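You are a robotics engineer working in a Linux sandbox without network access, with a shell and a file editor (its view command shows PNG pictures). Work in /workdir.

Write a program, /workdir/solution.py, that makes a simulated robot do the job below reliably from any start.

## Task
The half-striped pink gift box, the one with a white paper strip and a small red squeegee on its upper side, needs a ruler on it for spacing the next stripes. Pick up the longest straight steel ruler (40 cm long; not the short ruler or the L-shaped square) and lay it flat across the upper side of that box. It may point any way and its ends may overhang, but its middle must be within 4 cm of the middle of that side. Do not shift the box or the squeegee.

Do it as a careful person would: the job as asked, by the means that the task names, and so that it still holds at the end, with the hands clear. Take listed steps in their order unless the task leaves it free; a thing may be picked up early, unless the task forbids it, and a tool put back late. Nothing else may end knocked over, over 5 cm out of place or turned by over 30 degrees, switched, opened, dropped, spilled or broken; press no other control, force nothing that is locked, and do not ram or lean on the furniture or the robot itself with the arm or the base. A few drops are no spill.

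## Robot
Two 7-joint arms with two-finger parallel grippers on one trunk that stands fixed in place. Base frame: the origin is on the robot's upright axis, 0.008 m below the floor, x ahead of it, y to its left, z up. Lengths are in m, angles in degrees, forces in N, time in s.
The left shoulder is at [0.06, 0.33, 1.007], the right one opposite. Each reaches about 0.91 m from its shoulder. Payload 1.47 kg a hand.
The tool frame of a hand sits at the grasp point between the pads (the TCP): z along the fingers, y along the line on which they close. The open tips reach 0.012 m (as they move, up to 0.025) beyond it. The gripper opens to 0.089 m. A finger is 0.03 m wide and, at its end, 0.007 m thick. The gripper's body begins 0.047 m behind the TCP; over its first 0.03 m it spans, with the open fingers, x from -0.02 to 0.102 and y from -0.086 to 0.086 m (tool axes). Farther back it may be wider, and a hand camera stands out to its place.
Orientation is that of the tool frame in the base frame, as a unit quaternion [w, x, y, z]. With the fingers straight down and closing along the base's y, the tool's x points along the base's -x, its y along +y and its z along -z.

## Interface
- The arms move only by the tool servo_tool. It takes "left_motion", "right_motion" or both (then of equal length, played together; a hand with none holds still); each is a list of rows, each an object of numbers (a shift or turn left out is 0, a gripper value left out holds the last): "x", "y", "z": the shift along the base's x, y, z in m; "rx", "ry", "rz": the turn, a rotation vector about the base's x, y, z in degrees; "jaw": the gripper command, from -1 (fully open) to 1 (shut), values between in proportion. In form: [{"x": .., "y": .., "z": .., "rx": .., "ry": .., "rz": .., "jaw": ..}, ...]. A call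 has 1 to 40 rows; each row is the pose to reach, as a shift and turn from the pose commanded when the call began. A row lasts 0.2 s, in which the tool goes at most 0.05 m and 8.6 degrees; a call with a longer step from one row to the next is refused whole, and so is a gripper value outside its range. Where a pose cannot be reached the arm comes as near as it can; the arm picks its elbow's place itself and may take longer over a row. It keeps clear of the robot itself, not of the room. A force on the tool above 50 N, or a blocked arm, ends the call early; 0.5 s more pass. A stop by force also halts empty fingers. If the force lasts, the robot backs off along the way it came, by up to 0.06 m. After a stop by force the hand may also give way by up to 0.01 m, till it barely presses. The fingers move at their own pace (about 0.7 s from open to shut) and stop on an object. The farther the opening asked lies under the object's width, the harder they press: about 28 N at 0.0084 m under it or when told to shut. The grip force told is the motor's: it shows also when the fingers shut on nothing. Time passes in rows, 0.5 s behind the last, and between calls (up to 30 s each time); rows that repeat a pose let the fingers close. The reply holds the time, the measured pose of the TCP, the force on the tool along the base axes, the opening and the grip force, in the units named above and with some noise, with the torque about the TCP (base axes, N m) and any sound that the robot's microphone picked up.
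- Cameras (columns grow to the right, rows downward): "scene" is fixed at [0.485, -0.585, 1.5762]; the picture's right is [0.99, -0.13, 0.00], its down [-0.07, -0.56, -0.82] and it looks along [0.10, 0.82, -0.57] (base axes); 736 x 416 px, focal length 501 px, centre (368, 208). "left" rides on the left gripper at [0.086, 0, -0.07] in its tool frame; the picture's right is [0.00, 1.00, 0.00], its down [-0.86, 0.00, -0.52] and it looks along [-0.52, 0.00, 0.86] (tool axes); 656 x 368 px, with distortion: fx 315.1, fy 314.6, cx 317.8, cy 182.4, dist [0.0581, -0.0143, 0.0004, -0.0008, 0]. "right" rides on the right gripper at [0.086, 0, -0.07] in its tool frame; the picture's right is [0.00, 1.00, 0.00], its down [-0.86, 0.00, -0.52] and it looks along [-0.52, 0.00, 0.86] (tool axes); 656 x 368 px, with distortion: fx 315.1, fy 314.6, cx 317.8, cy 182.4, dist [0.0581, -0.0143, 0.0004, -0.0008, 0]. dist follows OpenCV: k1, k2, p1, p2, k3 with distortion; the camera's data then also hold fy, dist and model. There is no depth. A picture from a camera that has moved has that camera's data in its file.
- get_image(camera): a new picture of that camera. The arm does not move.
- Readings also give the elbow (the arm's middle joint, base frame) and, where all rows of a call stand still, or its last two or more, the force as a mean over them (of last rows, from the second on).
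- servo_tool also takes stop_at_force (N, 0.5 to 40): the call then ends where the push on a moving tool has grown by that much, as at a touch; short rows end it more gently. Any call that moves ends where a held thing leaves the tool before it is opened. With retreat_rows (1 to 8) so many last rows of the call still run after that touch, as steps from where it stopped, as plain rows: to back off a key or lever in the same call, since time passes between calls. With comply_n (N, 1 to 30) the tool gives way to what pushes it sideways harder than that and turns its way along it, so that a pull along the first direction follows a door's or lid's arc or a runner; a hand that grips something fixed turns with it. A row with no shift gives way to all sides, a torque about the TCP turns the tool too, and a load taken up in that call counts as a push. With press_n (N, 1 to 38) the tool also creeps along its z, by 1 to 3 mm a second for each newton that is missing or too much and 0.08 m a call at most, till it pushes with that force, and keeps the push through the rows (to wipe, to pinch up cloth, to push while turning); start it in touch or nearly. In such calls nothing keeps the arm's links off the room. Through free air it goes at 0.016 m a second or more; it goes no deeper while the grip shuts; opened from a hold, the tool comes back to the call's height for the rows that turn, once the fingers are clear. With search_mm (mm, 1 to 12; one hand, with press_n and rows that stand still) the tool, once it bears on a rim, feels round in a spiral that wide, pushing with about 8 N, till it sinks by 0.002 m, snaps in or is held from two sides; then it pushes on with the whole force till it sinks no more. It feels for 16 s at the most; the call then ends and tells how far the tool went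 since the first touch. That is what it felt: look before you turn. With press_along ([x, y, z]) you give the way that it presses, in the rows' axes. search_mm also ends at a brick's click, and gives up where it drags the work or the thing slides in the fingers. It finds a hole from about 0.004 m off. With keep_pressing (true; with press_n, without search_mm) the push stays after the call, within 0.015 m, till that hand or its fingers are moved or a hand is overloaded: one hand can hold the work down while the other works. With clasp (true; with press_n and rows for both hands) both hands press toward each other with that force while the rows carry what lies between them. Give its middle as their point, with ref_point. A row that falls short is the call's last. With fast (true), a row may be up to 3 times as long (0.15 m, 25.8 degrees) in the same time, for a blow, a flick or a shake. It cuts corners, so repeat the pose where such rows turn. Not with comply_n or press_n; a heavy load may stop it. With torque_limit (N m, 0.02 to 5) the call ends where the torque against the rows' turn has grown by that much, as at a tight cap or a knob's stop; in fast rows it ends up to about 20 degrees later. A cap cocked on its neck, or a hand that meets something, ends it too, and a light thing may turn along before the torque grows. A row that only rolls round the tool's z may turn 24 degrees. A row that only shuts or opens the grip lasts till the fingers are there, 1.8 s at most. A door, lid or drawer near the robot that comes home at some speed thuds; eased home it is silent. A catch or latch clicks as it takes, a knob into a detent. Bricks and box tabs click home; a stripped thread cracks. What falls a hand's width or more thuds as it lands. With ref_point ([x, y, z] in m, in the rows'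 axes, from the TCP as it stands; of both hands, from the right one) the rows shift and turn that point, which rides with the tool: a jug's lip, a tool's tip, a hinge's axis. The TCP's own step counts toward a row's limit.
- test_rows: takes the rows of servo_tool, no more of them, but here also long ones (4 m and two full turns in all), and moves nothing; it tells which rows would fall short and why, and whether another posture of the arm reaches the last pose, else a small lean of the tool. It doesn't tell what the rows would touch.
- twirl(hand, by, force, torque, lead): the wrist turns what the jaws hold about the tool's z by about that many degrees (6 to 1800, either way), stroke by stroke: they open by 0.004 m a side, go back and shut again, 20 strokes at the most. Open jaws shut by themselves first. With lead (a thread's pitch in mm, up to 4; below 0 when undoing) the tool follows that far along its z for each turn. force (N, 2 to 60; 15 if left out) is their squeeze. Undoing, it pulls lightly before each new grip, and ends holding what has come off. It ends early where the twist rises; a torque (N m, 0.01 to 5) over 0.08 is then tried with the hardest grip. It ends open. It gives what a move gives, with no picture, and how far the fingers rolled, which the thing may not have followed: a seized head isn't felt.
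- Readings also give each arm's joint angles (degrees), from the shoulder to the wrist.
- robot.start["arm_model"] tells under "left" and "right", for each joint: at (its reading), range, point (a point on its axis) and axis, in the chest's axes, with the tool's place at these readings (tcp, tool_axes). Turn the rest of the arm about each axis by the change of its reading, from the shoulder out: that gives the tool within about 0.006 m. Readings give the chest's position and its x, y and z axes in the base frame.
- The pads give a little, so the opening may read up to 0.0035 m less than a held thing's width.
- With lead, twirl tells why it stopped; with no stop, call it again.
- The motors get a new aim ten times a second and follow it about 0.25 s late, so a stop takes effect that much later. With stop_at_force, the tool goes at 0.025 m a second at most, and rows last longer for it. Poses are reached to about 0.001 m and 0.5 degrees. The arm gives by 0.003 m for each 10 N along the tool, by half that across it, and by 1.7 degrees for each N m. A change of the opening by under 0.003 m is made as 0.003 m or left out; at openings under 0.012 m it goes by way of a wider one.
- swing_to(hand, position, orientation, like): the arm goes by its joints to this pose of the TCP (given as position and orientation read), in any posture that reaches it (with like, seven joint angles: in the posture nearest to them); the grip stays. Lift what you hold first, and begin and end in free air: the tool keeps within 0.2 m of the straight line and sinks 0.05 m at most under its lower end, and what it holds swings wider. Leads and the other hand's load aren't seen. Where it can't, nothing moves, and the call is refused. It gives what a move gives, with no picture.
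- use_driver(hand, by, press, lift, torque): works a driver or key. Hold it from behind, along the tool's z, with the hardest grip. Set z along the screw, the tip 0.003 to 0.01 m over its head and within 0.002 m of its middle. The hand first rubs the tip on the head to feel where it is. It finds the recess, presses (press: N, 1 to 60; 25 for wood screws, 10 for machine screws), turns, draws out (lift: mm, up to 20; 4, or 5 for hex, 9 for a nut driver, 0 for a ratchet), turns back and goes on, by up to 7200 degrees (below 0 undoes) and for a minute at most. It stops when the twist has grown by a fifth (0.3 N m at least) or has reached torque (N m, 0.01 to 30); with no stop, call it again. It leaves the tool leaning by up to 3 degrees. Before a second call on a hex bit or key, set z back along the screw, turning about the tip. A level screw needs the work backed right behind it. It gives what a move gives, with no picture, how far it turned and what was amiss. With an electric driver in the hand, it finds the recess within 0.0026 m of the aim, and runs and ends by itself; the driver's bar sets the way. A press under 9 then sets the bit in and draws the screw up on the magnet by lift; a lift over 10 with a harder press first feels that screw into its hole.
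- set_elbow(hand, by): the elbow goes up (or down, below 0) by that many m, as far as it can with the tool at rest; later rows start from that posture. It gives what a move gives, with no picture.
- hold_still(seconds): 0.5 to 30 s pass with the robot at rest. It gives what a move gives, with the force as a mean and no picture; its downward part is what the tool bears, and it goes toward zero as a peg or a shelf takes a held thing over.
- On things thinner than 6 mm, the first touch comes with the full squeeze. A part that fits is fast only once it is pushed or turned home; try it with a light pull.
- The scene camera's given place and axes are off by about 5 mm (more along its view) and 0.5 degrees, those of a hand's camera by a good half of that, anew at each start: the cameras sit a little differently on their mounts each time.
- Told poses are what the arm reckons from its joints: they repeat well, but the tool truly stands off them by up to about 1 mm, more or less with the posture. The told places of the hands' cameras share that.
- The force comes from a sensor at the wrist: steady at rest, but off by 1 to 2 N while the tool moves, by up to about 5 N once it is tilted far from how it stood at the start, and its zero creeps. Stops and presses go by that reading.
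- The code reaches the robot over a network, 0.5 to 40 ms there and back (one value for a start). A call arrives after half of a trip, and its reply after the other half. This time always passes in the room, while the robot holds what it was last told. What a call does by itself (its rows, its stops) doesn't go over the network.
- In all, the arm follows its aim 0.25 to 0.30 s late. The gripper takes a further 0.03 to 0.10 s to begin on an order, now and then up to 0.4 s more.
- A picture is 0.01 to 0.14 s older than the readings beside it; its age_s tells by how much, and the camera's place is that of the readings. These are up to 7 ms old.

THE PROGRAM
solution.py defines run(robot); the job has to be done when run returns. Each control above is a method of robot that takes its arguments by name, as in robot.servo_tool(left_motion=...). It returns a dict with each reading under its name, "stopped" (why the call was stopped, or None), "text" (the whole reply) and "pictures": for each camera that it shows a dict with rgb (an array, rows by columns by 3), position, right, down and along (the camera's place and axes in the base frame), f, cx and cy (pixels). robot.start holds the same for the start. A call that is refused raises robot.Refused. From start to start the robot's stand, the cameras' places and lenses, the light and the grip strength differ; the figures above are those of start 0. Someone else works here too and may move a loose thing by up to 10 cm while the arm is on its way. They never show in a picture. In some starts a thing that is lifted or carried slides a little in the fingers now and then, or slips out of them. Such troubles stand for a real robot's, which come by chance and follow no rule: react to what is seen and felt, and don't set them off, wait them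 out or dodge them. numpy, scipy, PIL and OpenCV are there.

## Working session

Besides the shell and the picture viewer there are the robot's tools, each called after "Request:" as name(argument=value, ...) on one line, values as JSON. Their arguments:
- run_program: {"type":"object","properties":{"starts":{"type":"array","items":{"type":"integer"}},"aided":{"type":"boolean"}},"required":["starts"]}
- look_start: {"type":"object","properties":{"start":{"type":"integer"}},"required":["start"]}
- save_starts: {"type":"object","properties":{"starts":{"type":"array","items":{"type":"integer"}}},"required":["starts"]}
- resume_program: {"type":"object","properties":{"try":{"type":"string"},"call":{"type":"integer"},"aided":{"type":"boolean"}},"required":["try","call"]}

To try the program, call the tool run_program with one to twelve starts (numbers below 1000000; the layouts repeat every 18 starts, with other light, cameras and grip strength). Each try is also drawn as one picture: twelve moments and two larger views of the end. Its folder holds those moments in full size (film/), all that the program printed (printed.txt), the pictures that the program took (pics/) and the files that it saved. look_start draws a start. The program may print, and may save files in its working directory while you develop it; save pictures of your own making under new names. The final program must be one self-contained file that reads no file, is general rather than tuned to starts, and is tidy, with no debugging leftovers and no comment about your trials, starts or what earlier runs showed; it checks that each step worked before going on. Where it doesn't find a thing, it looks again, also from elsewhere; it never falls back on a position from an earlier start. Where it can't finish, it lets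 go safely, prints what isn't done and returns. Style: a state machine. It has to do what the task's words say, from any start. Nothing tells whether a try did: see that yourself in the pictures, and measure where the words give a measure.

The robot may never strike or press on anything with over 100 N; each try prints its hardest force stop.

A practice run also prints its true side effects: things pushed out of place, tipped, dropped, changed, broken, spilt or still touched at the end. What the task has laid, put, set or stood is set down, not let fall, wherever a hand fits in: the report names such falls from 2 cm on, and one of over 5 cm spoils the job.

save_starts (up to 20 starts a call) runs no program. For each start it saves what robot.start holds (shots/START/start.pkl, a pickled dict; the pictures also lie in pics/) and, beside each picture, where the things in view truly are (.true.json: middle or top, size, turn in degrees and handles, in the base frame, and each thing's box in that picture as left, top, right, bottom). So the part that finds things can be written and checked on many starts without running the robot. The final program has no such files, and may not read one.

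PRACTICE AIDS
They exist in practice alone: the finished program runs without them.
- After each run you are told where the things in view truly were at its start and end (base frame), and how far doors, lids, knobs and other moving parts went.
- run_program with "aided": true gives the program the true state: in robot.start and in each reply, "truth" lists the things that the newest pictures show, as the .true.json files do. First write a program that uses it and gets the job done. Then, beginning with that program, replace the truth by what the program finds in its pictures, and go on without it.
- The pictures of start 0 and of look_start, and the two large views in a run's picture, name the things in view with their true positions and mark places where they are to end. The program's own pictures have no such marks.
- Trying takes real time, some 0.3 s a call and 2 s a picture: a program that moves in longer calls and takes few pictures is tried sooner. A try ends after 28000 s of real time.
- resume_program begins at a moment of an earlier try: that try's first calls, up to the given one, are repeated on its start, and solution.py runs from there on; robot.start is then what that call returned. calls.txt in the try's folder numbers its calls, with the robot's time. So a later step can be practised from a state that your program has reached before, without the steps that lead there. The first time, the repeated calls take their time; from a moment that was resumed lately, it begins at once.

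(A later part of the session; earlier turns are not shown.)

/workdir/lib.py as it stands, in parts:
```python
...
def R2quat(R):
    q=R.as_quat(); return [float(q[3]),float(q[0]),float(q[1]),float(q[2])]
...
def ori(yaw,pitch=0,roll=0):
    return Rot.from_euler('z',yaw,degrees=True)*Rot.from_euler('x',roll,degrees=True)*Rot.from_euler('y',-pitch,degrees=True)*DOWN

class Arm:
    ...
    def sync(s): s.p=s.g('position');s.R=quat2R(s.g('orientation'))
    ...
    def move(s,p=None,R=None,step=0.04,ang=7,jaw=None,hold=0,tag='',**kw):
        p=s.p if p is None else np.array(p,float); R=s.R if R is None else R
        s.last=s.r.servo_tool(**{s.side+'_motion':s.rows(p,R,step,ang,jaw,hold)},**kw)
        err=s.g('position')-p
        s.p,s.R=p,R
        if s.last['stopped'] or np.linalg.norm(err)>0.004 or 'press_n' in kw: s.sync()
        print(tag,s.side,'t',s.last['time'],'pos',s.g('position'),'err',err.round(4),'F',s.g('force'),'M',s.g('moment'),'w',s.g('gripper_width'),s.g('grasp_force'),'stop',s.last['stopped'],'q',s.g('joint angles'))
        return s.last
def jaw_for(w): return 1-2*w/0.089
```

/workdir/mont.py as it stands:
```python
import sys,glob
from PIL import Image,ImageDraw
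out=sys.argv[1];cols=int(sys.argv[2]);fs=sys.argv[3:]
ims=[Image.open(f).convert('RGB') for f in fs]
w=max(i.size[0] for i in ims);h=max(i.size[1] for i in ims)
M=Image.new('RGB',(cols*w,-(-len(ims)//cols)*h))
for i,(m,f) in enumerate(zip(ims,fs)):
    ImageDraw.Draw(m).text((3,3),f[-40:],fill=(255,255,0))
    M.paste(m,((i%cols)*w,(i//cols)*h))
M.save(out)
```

Request:
run_program(starts=[7], aided=true)

```text
start 7: the program ran to its end; ended at 66 s after 44 calls; force stops 0; side effects: none; picture: runs/004_start7/film.png
truly, at the start (base frame, m): long steel ruler middle [0.734, -0.12, 0.8], turned -173.0 degrees; gift box upper side top [0.641, 0.083, 1.07], turned -70.0 degrees; glued strip end middle [0.459, 0.181, 1.03], its own corners [[0.433, 0.171, 1.017], [0.485, 0.19, 1.017], [0.485, 0.19, 1.042], [0.433, 0.171, 1.042]], 38% lying open; glued strip end middle [0.461, 0.181, 0.975], its own corners [[0.437, 0.172, 0.963], [0.485, 0.19, 0.963], [0.485, 0.19, 0.988], [0.437, 0.172, 0.988]], 38% lying open; glued strip middle [0.591, 0.215, 1.069], its own corners [[0.76, 0.288, 1.067], [0.413, 0.165, 1.068], [0.422, 0.142, 1.068], [0.769, 0.265, 1.067]], 100% lying open; glued strip end middle [0.457, 0.18, 0.921], its own corners [[0.43, 0.169, 0.908], [0.485, 0.19, 0.908], [0.485, 0.19, 0.933], [0.43, 0.169, 0.933]], 42% lying open; red squeegee middle [0.641, 0.21, 1.072], turned -70.0 degrees; glued strip end middle [0.459, 0.18, 0.866], its own corners [[0.434, 0.171, 0.854], [0.485, 0.19, 0.854], [0.485, 0.19, 0.879], [0.434, 0.171, 0.879]], 34% lying open; half-striped gift box middle [0.634, 0.102, 0.933], turned -70.0 degrees; glued strip end middle [0.718, 0.277, 1.03], its own corners [[0.689, 0.266, 1.017], [0.746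, 0.288, 1.017], [0.746, 0.288, 1.042], [0.689, 0.266, 1.042]], 42% lying open
truly, at the end (base frame, m): long steel ruler middle [0.638, 0.091, 1.07], turned -160.0 degrees; gift box upper side top [0.641, 0.083, 1.07], turned -70.0 degrees; glued strip end middle [0.459, 0.18, 1.03], its own corners [[0.433, 0.171, 1.017], [0.485, 0.19, 1.017], [0.485, 0.19, 1.042], [0.433, 0.171, 1.042]], 38% lying open; glued strip end middle [0.461, 0.181, 0.975], its own corners [[0.437, 0.172, 0.963], [0.485, 0.19, 0.963], [0.485, 0.19, 0.988], [0.437, 0.172, 0.988]], 38% lying open; glued strip end middle [0.457, 0.179, 0.921], its own corners [[0.43, 0.169, 0.908], [0.485, 0.19, 0.908], [0.485, 0.19, 0.933], [0.43, 0.169, 0.933]], 42% lying open; half-striped gift box middle [0.634, 0.102, 0.933], turned -70.0 degrees; glued strip middle [0.591, 0.215, 1.069], its own corners [[0.76, 0.288, 1.067], [0.413, 0.165, 1.068], [0.422, 0.142, 1.068], [0.769, 0.265, 1.067]], 100% lying open; glued strip end middle [0.459, 0.18, 0.866], its own corners [[0.434, 0.171, 0.854], [0.485, 0.19, 0.854], [0.485, 0.19, 0.879], [0.434, 0.171, 0.879]], 34% lying open; red squeegee middle [0.641, 0.21, 1.072], turned -70.0 degrees; paper offcut middle [0.665, -0.071, 0.797], its own corners [[0.676, -0.05, 0.797], [0.64, -0.072, 0.797], [0.653, -0.092, 0.797], [0.689, -0.07, 0.797]], 100% lying open; paper offcut middle [0.733, -0.059, 0.797], its own corners [[0.756, -0.047, 0.797], [0.709, -0.048, 0.797], [0.71, -0.072, 0.797], [0.756, -0.071, 0.797]], 100% lying open; paper scrap middle [0.414, -0.35, 0.797], its own corners [[0.426, -0.34, 0.797], [0.4, -0.343, 0.797], [0.402, -0.36, 0.797], [0.428, -0.357, 0.797]], 100% lying open; glued strip end middle [0.718, 0.277, 1.03], its own corners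 [[0.689, 0.266, 1.017], [0.746, 0.287, 1.017], [0.746, 0.288, 1.042], [0.689, 0.266, 1.042]], 42% lying open; steel square middle [0.648, 0.119, 0.797], turned -151.0 degrees; glued strip end middle [0.72, 0.277, 0.975], its own corners [[0.689, 0.266, 0.963], [0.75, 0.289, 0.963], [0.75, 0.289, 0.988], [0.689, 0.266, 0.988]], 43% lying open
truly, parts that move: tool drawer slides from 0 (shut) to 300 (open) mm: 0 at the start, 0 to 0 on the way, 0 at the end
............................................................................................................................................................................................................................................................................................................................................................................................................................................................................................................................................................................................................................................................................................................................................................................................................................................................................................................................................................................................................................................................................................................................................................................................................................................................................................................................................................................................................................................................................................................................................................................................................................................................................................................................................................................................................................................................................................................................................................................................................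.......................................................................................................................................................................................................................................................................................................................................................................................................................................................................................................................................................................................
```

```bash
cd /workdir; cut -c1-230 runs/004_start7/printed.txt | grep -v gift| sed 's/err \[[^]]*\]//'; ls runs/004_start7/pics/*.png | xargs -n1 basename | tr '\n' ' '
```

```text
look right t 2.1 pos [ 0.4781 -0.2525  1.1597]  F [-0.1  0.1 -0.2] M [-0.01 -0.01  0.  ] w 0.089 0.1 stop None q [  43.1   -8.7  -29.    93.3   -4.1   94.4 -165.8]
    long steel ruler [0.734, -0.12, 0.8] -173.0 2 [0.797, 0.802]
look right t 3.4 pos [ 0.4902 -0.351   1.1   ]  F [-0.2  0.   0.3] M [ 0.   -0.02 -0.01] w 0.089 0.0 stop None q [  37.5  -21.3  -33.2  115.1  -12.7   73.2 -172.3]
    long steel ruler [0.734, -0.12, 0.8] -173.0 2 [0.797, 0.802]
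leftlook left t 4.6 pos [0.3912 0.1328 1.2904]  F [ 0.7 -0.1  0.2] M [0.01 0.11 0.  ] w 0.089 0.0 stop None q [  68.7  -20.6  -19.4   86.2  -22.    99.  -136.5]
    long steel ruler [0.734, -0.12, 0.8] -173.0 2 [0.797, 0.802]
low right t 7.9 pos [ 0.6565 -0.1692  0.8992]  F [ 0.1  0.1 -0.1] M [-0.01  0.01 -0.01] w 0.0 19.6 stop None q [ 157.2  -45.4 -124.5   82.1  -38.1   72.4 -150.9]
    long steel ruler [0.734, -0.12, 0.8] -173.0 2 [0.797, 0.802]
side right t 10.2 pos [ 0.652  -0.1303  0.8347]  F [ 0.  -0.1  0.2] M [0.03 0.   0.  ] w 0.0 20.1 stop None q [ 161.8  -51.5 -126.6   83.6  -43.2   66.7 -145. ]
    long steel ruler [0.734, -0.12, 0.8] -173.0 2 [0.797, 0.802]
touch right t 13.1 pos [ 0.6518 -0.1304  0.8253]  F [-0.1 -0.2  0.8] M [ 0.03 -0.02  0.  ] w 0.0 20.4 stop stopped in row 12 (right hand): the force on the tool changed by as much as was asked; the com
press right t 14.3 pos [ 0.6518 -0.1304  0.825 ]  F [-1.  -0.7  3.3] M [ 0.    0.04 -0.01] w 0.0 18.5 stop None q [ 162.5  -51.7 -128.2   84.   -42.8   65.3 -145.1]
drag right t 22.1 pos [ 0.4406 -0.1557  0.823 ]  F [0.7 0.3 1.6] M [ 0.04 -0.03  0.01] w 0.0 19.5 stop None q [ 124.1  -27.   -99.1  136.4  -38.8   45.9 -134. ]
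up right t 23.7 pos [ 0.4399 -0.1565  0.8432]  F [-0.2  0.  -0.1] M [ 0.01 -0.03  0.  ] w 0.0 20.2 stop None q [ 118.8  -26.6  -92.7  135.9  -36.5   49.  -135.4]
up right t 25.9 pos [ 0.3444 -0.1981  1.093 ]  F [-0.1 -0.3 -0.1] M [ 0.05 -0.01 -0.01] w 0.089 0.0 stop None q [  84.9  -45.5  -37.8  123.5  -25.9   94.7 -125.8]
    long steel ruler [0.529, -0.144, 0.8] -172.0 0 [0.8, 0.801]
swingpt right t 27.1 pos [ 0.3375 -0.2815  1.0197]  F [-0.2 -0.1  0.1] M [ 0.01 -0.04 -0.01] w 0.089 0.1 stop None q [  74.2  -59.7  -41.4  139.2  -34.7   92.4 -131.5]
time: 32.8
left_position: [0.3908, 0.1325, 1.2901]
left_orientation: [0.173, 0.0, 0.985, -0.001]
left_force: [1.1, 0.0, 0.4]
left_moment: [-0.01, 0.15, 0.0]
left_gripper_width: 0.089
left_grasp_force:
turn right t 34.4 pos [ 0.3375 -0.2299  0.8301]  F [-0.1 -0.3  0.3] M [-0.05  0.   -0.07] w 0.04 0.0 stop None q [-31.3  25.6  -1.7 154.4  73.   90.8  89.5]
pre right t 36.4 pos [ 0.3375 -0.2305  0.8001]  F [0.1 0.  0.2] M [-0.04 -0.01 -0.06] w 0.04 0.0 stop None q [-31.2  33.2  -1.5 151.   73.4  89.5  85.5]
    long steel ruler [0.529, -0.144, 0.8] -172.0 0 [0.8, 0.801]
    long steel ruler [0.529, -0.144, 0.8] -172.0 0 [0.8, 0.801]
in right t 39.4 pos [ 0.3538 -0.1724  0.8003]  F [ 0.  -0.4  0.2] M [-0.03 -0.01 -0.06] w 0.04 0.1 stop None q [-27.1  33.    7.  152.8  85.   85.6  84.6]
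    long steel ruler [0.529, -0.144, 0.8] -172.0 0 [0.8, 0.801]
zero right t 41.0 pos [ 0.354  -0.1728  0.8003]  F [ 0.1 -0.2  0.2] M [-0.04 -0.01 -0.06] w 0.04 0.0 stop None q [-27.2  33.    7.  152.8  85.   85.6  84.6]
shut right t 43.0 pos [ 0.3539 -0.1729  0.8002]  F [ 0.  -0.2  0.2] M [-0.04  0.04 -0.06] w 0.0006 20.8 stop None q [-27.1  33.    7.  152.8  85.   85.5  84.7]
    long steel ruler [0.529, -0.144, 0.8] -172.0 0 [0.8, 0.801]
lift right t 45.8 pos [ 0.3542 -0.1732  0.8299]  F [ 0.1 -0.2 -1. ] M [-0.01  0.13 -0.07] w 0.0013 20.4 stop None q [-27.6  25.3   7.4 156.2  85.2  86.8  89.1]
    long steel ruler [0.529, -0.145, 0.829] -172.0 0 [0.827, 0.831]
raise right t 50.2 pos [ 0.3539 -0.1731  1.1097]  F [ 0.1 -0.2 -0.9] M [-0.03  0.13 -0.06] w 0.0013 20.6 stop None q [-27.2 -42.5   4.8 163.4  88.9  98.3 148.6]
    long steel ruler [0.529, -0.145, 1.109] -172.0 0 [1.108, 1.111]
    long steel ruler [0.529, -0.145, 1.109] -172.0 0 [1.108, 1.111]
carry right t 54.0 pos [0.472  0.0277 1.1102]  F [-0.1 -0.2 -0.9] M [-0.06  0.12 -0.1 ] w 0.0013 20.6 stop None q [-14.5  -4.1  32.7 130.6 105.7  73.7 141.1]
    long steel ruler [0.638, 0.091, 1.109] -160.0 0 [1.107, 1.111]
    long steel ruler [0.638, 0.091, 1.109] -160.0 0 [1.107, 1.111]
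    long steel ruler [0.638, 0.091, 1.109] -160.0 0 [1.107, 1.111]
lower right t 56.3 pos [0.4726 0.0276 1.0781]  F [ 0.   0.  -0.6] M [-0.1   0.12 -0.07] w 0.0013 20.5 stop None q [-14.1  -0.3  32.8 131.9 105.9  73.2 136.1]
touch right t 59.8 pos [0.4726 0.0277 1.0695]  F [ 0.2 -0.3  0.4] M [-0.1   0.02 -0.07] w 0.0006 20.9 stop stopped in row 15 (right hand): the force on the tool changed by as much as was asked; the com
rest right t 61.4 pos [0.4726 0.0277 1.0695]  F [ 0.3 -0.3  0.1] M [-0.09  0.03 -0.08] w 0.0006 20.9 stop None q [-14.    0.8  32.8 132.1 105.9  73.1 134.6]
    long steel ruler [0.638, 0.091, 1.07] -160.0 0 [1.069, 1.071]
open right t 63.4 pos [0.4726 0.0277 1.0695]  F [0.1 0.  0.4] M [-0.08 -0.02 -0.07] w 0.0301 0.1 stop None q [-14.    0.8  32.8 132.1 105.9  73.1 134.6]
back right t 65.5 pos [ 0.467  -0.0522  1.0692]  F [0.1 0.  0.1] M [-0.03 -0.02 -0.07] w 0.0301 0.0 stop None q [-19.8  -3.8  25.4 137.2  98.1  84.1 135.9]
    long steel ruler [0.638, 0.091, 1.07] -160.0 0 [1.069, 1.071]
    long steel ruler [0.638, 0.091, 1.07] -160.0 0 [1.069, 1.071]
......................................................................................................................................................................................................................................
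000_left.png 000_right.png 000_scene.png 002_right.png 004_right.png 006_left.png 009_right.png 011_scene.png 018_right.png 024_right.png 025_scene.png 027_right.png 031_right.png 033_scene.png 035_scene.png 036_right.png 038_scene.png 039_left.png 040_right.png 045_left.png 049_left.png 050_scene.png 
```

View /workdir/runs/004_start7/film.png

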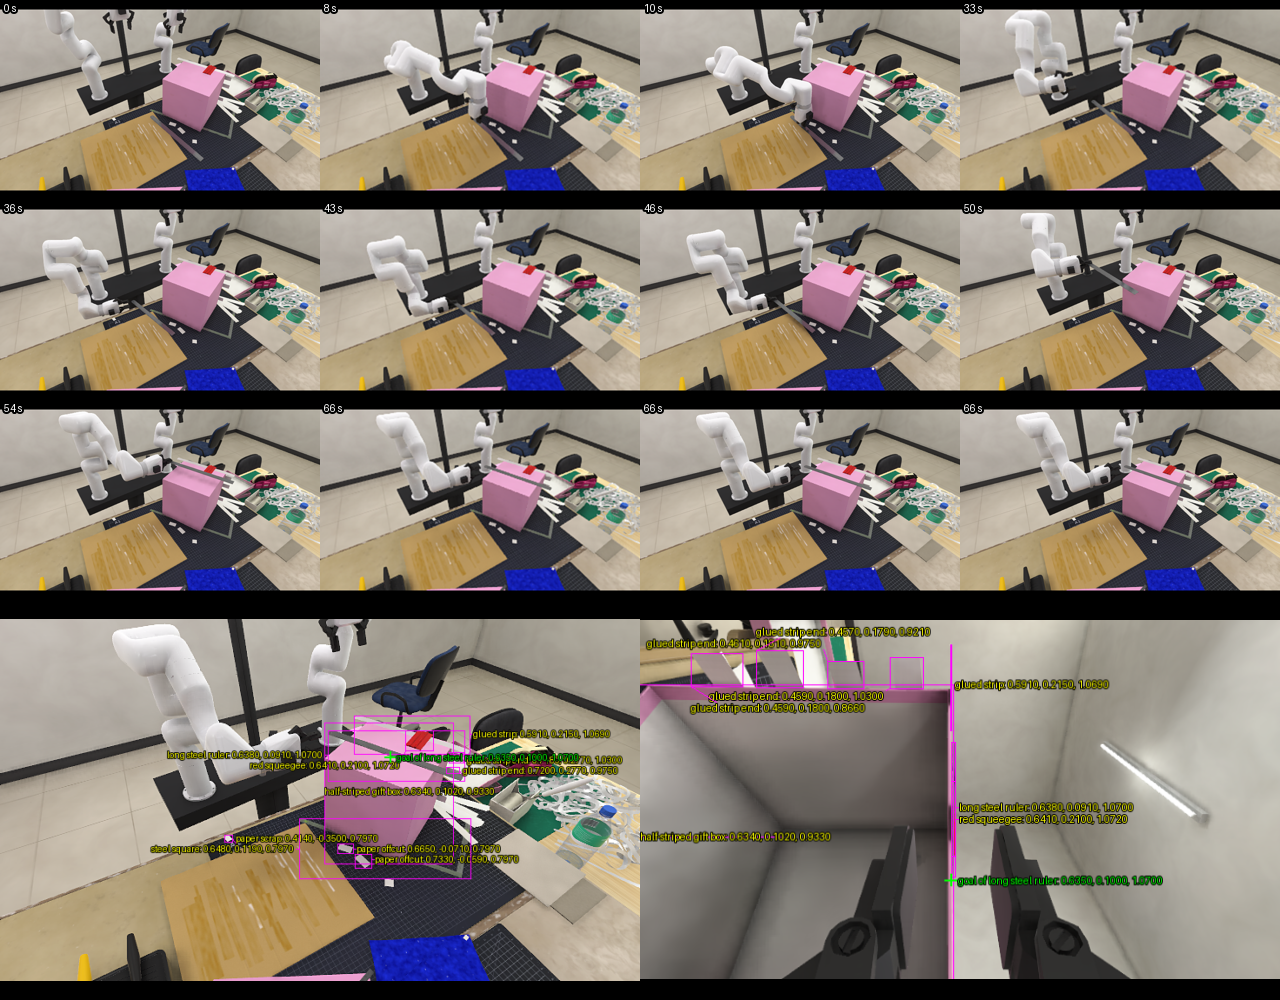

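```bash
cd /workdir; p=runs/004_start7/pics; python3 mont.py pics/a.png 2 $p/002_right.png $p/006_left.png $p/018_right.png $p/024_right.png $p/027_right.png $p/036_right.png $p/039_left.png $p/049_left.png
```

```text
(no output)
```

View /workdir/pics/a.png

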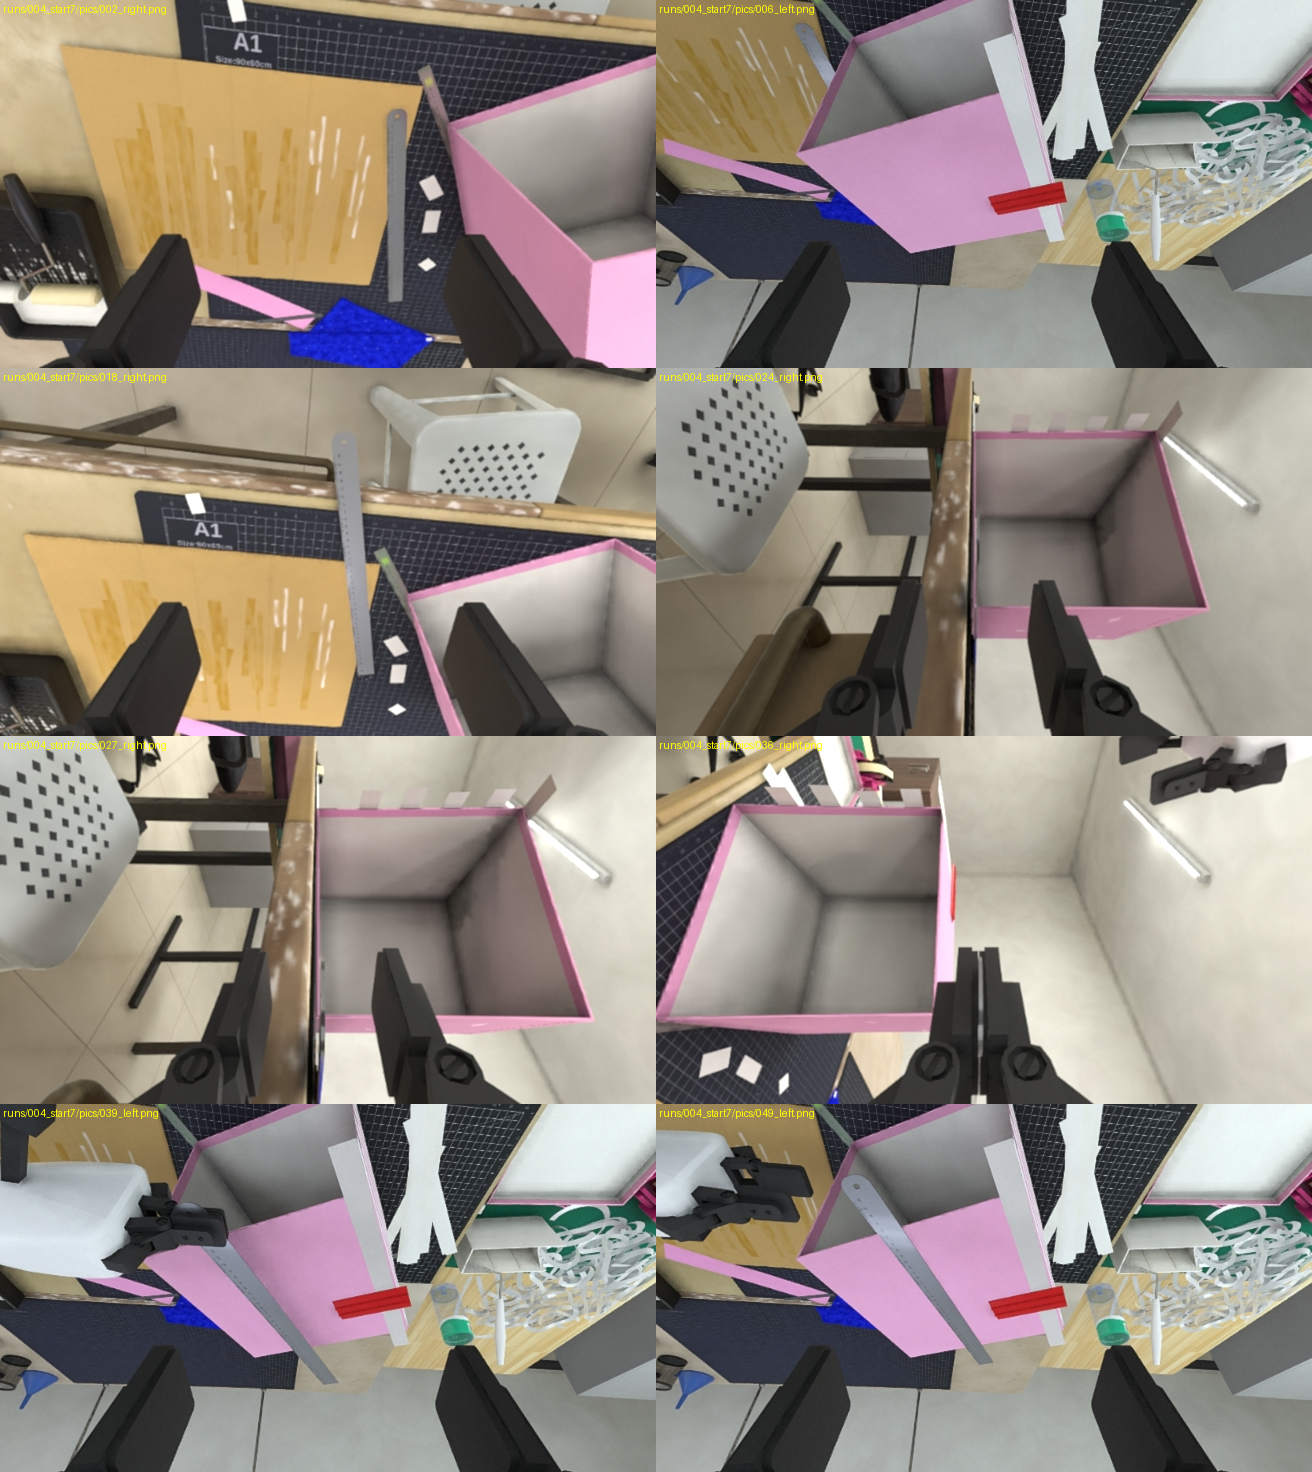

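```bash
cd /workdir; cat > e4.py <<'E'
np.set_printoptions(suppress=True,linewidth=200)
import builtins,json
LOG=open('log.txt','w')
def print(*a): builtins.print(*a,file=LOG,flush=True)
def T(rep,name):
    for t in rep.get('truth',[]):
        if t['name']==name: return t
def show(robot,cam,tag=''):
    rep=robot.get_image(camera=cam)
    print('PIC',json.dumps(dict(tag=tag,cam=cam,pos=rep['pictures'][cam]['position'].tolist(),truth=[t for t in rep['truth'] if t['name'] in ('long steel ruler','gift box upper side','cardboard glue board')])))
    for nme in ('long steel ruler','half-striped gift box'):
        t=T(rep,nme)
        if t: print('   ',nme,t['centre'],t['yaw'],t['tilt'],t['foot_top_z'])
    return T(rep,'long steel ruler')
def dirv(y): return np.array([np.cos(np.radians(y)),np.sin(np.radians(y)),0])
def run(robot):
    r=T(robot.start,'long steel ruler'); top=T(robot.start,'gift box upper side')
    a=Arm(robot,'right');l=Arm(robot,'left');Z=np.array([0,0,1.])
    yaw=r['yaw']+180; e=dirv(yaw); n=dirv(yaw+90)
    c=np.array(r['centre']); ty=yaw-13; tn=dirv(ty); edge=(c-0.2025*e)@tn-0.128
    tc=np.array(top['top'])
    l.move(tc+[-0.22,0.06,0.24],ori(-10,pitch=12),tag='leftlook');show(robot,'left','box1')
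    l.move(tc+[-0.22,-0.08,0.22],ori(15,pitch=12),tag='leftlook');show(robot,'left','box2')
    l.move(tc+[-0.22,0.06,0.24],ori(-10,pitch=12),tag='leftlook')
    a.move([0.42,-0.28,1.15],tag='out')
    a.last=robot.swing_to(hand='right',position=[0.42,-0.28,1.15],orientation=R2quat(ori(90)),like=[8,-10,0,110,0,80,98]);a.sync()
    a.move(c-0.15*e-0.12*n+0.32*Z,ori(90+ty),tag='look')
    r=show(robot,'right','look') or show(robot,'scene')
    for k in range(4):
        yaw=r['yaw']+180; e=dirv(yaw); n=dirv(yaw+90);c=np.array(r['centre'])
        end=c-0.2025*e
        need=(end@tn-edge+0.085)/(e@tn)
        if need<0.015: break
        s=0.12
        while np.linalg.norm((end+s*e-[0.06,-0.33,0])[:2])>0.71 and s>0.02: s-=0.01
        g=end+s*e
        a.move(g-0.04*n+0.1*Z,ori(yaw+90),jaw=1,hold=2,tag='low')
        r2=show(robot,'right','hover') or show(robot,'scene')
        if np.linalg.norm(np.array(r2['centre'])-c)>0.005: r=r2;print('MOVED');show(robot,'scene');continue
        a.move(g+0.035*Z,step=0.01,tag='side')
        a.move(g+0.015*Z,step=0.001,stop_at_force=2,tag='touch')
        a.move(hold=2,press_n=3,tag='press')
        a.move(a.p-min(need,g@tn-edge-0.03)*e,step=0.006,press_n=3,tag='drag')
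        a.move(a.p+0.02*Z,step=0.005,tag='up')
        a.move(a.p+0.27*Z+0.06*e-0.10*n,ori(90+ty),jaw=-1,hold=1,tag='up')
        r=show(robot,'right','after') or show(robot,'scene')
    yaw=r['yaw']+180; e=dirv(yaw); c=np.array(r['centre'])
    psi=ty+80; h=dirv(psi)
    g=c-0.175*e-0.0*h
    R=ori(psi-90,roll=90)
    pre=g-0.06*h
    a.move(pre+0.18*Z,R,jaw=jaw_for(0.04),tag='turn')
    a.move(pre+0.03*Z,tag='turn')
    a.move(pre,step=0.005,stop_at_force=5,tag='pre')
    a.move(g,step=0.005,stop_at_force=4,tag='in')
    a.move(hold=4,tag='zero')
    a.move(jaw=1,hold=4,tag='shut')
    a.move(a.p+0.03*Z,step=0.005,hold=4,tag='lift')
    show(robot,'left','lift')
    zt=top['top'][2]
    a.move([a.p[0],a.p[1],zt+0.03],step=0.02,hold=4,tag='raise')
    show(robot,'scene','raise')
    by=top['yaw']+90; goal=np.array(top['top'])+0.015*dirv(by+90)
    dR=Rot.from_euler('z',by-yaw,degrees=True)
    p=goal+dR.apply(g-c)
    a.move(p+0.03*Z,dR*R,step=0.02,ang=3,hold=4,tag='carry')
    a.move(p+0.012*Z,step=0.01,hold=4,tag='lower')
    show(robot,'left','held')
    a.move(p-0.005*Z,step=0.0007,stop_at_force=1.5,tag='touch')
    a.move(hold=4,tag='rest')
    a.move(jaw=jaw_for(0.03),hold=4,tag='open')
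    a.move(a.p-0.08*dR.apply(h),step=0.01,tag='back')
    show(robot,'left','end')
E
cat lib.py e4.py > solution.py
```

```text
(no output)
```

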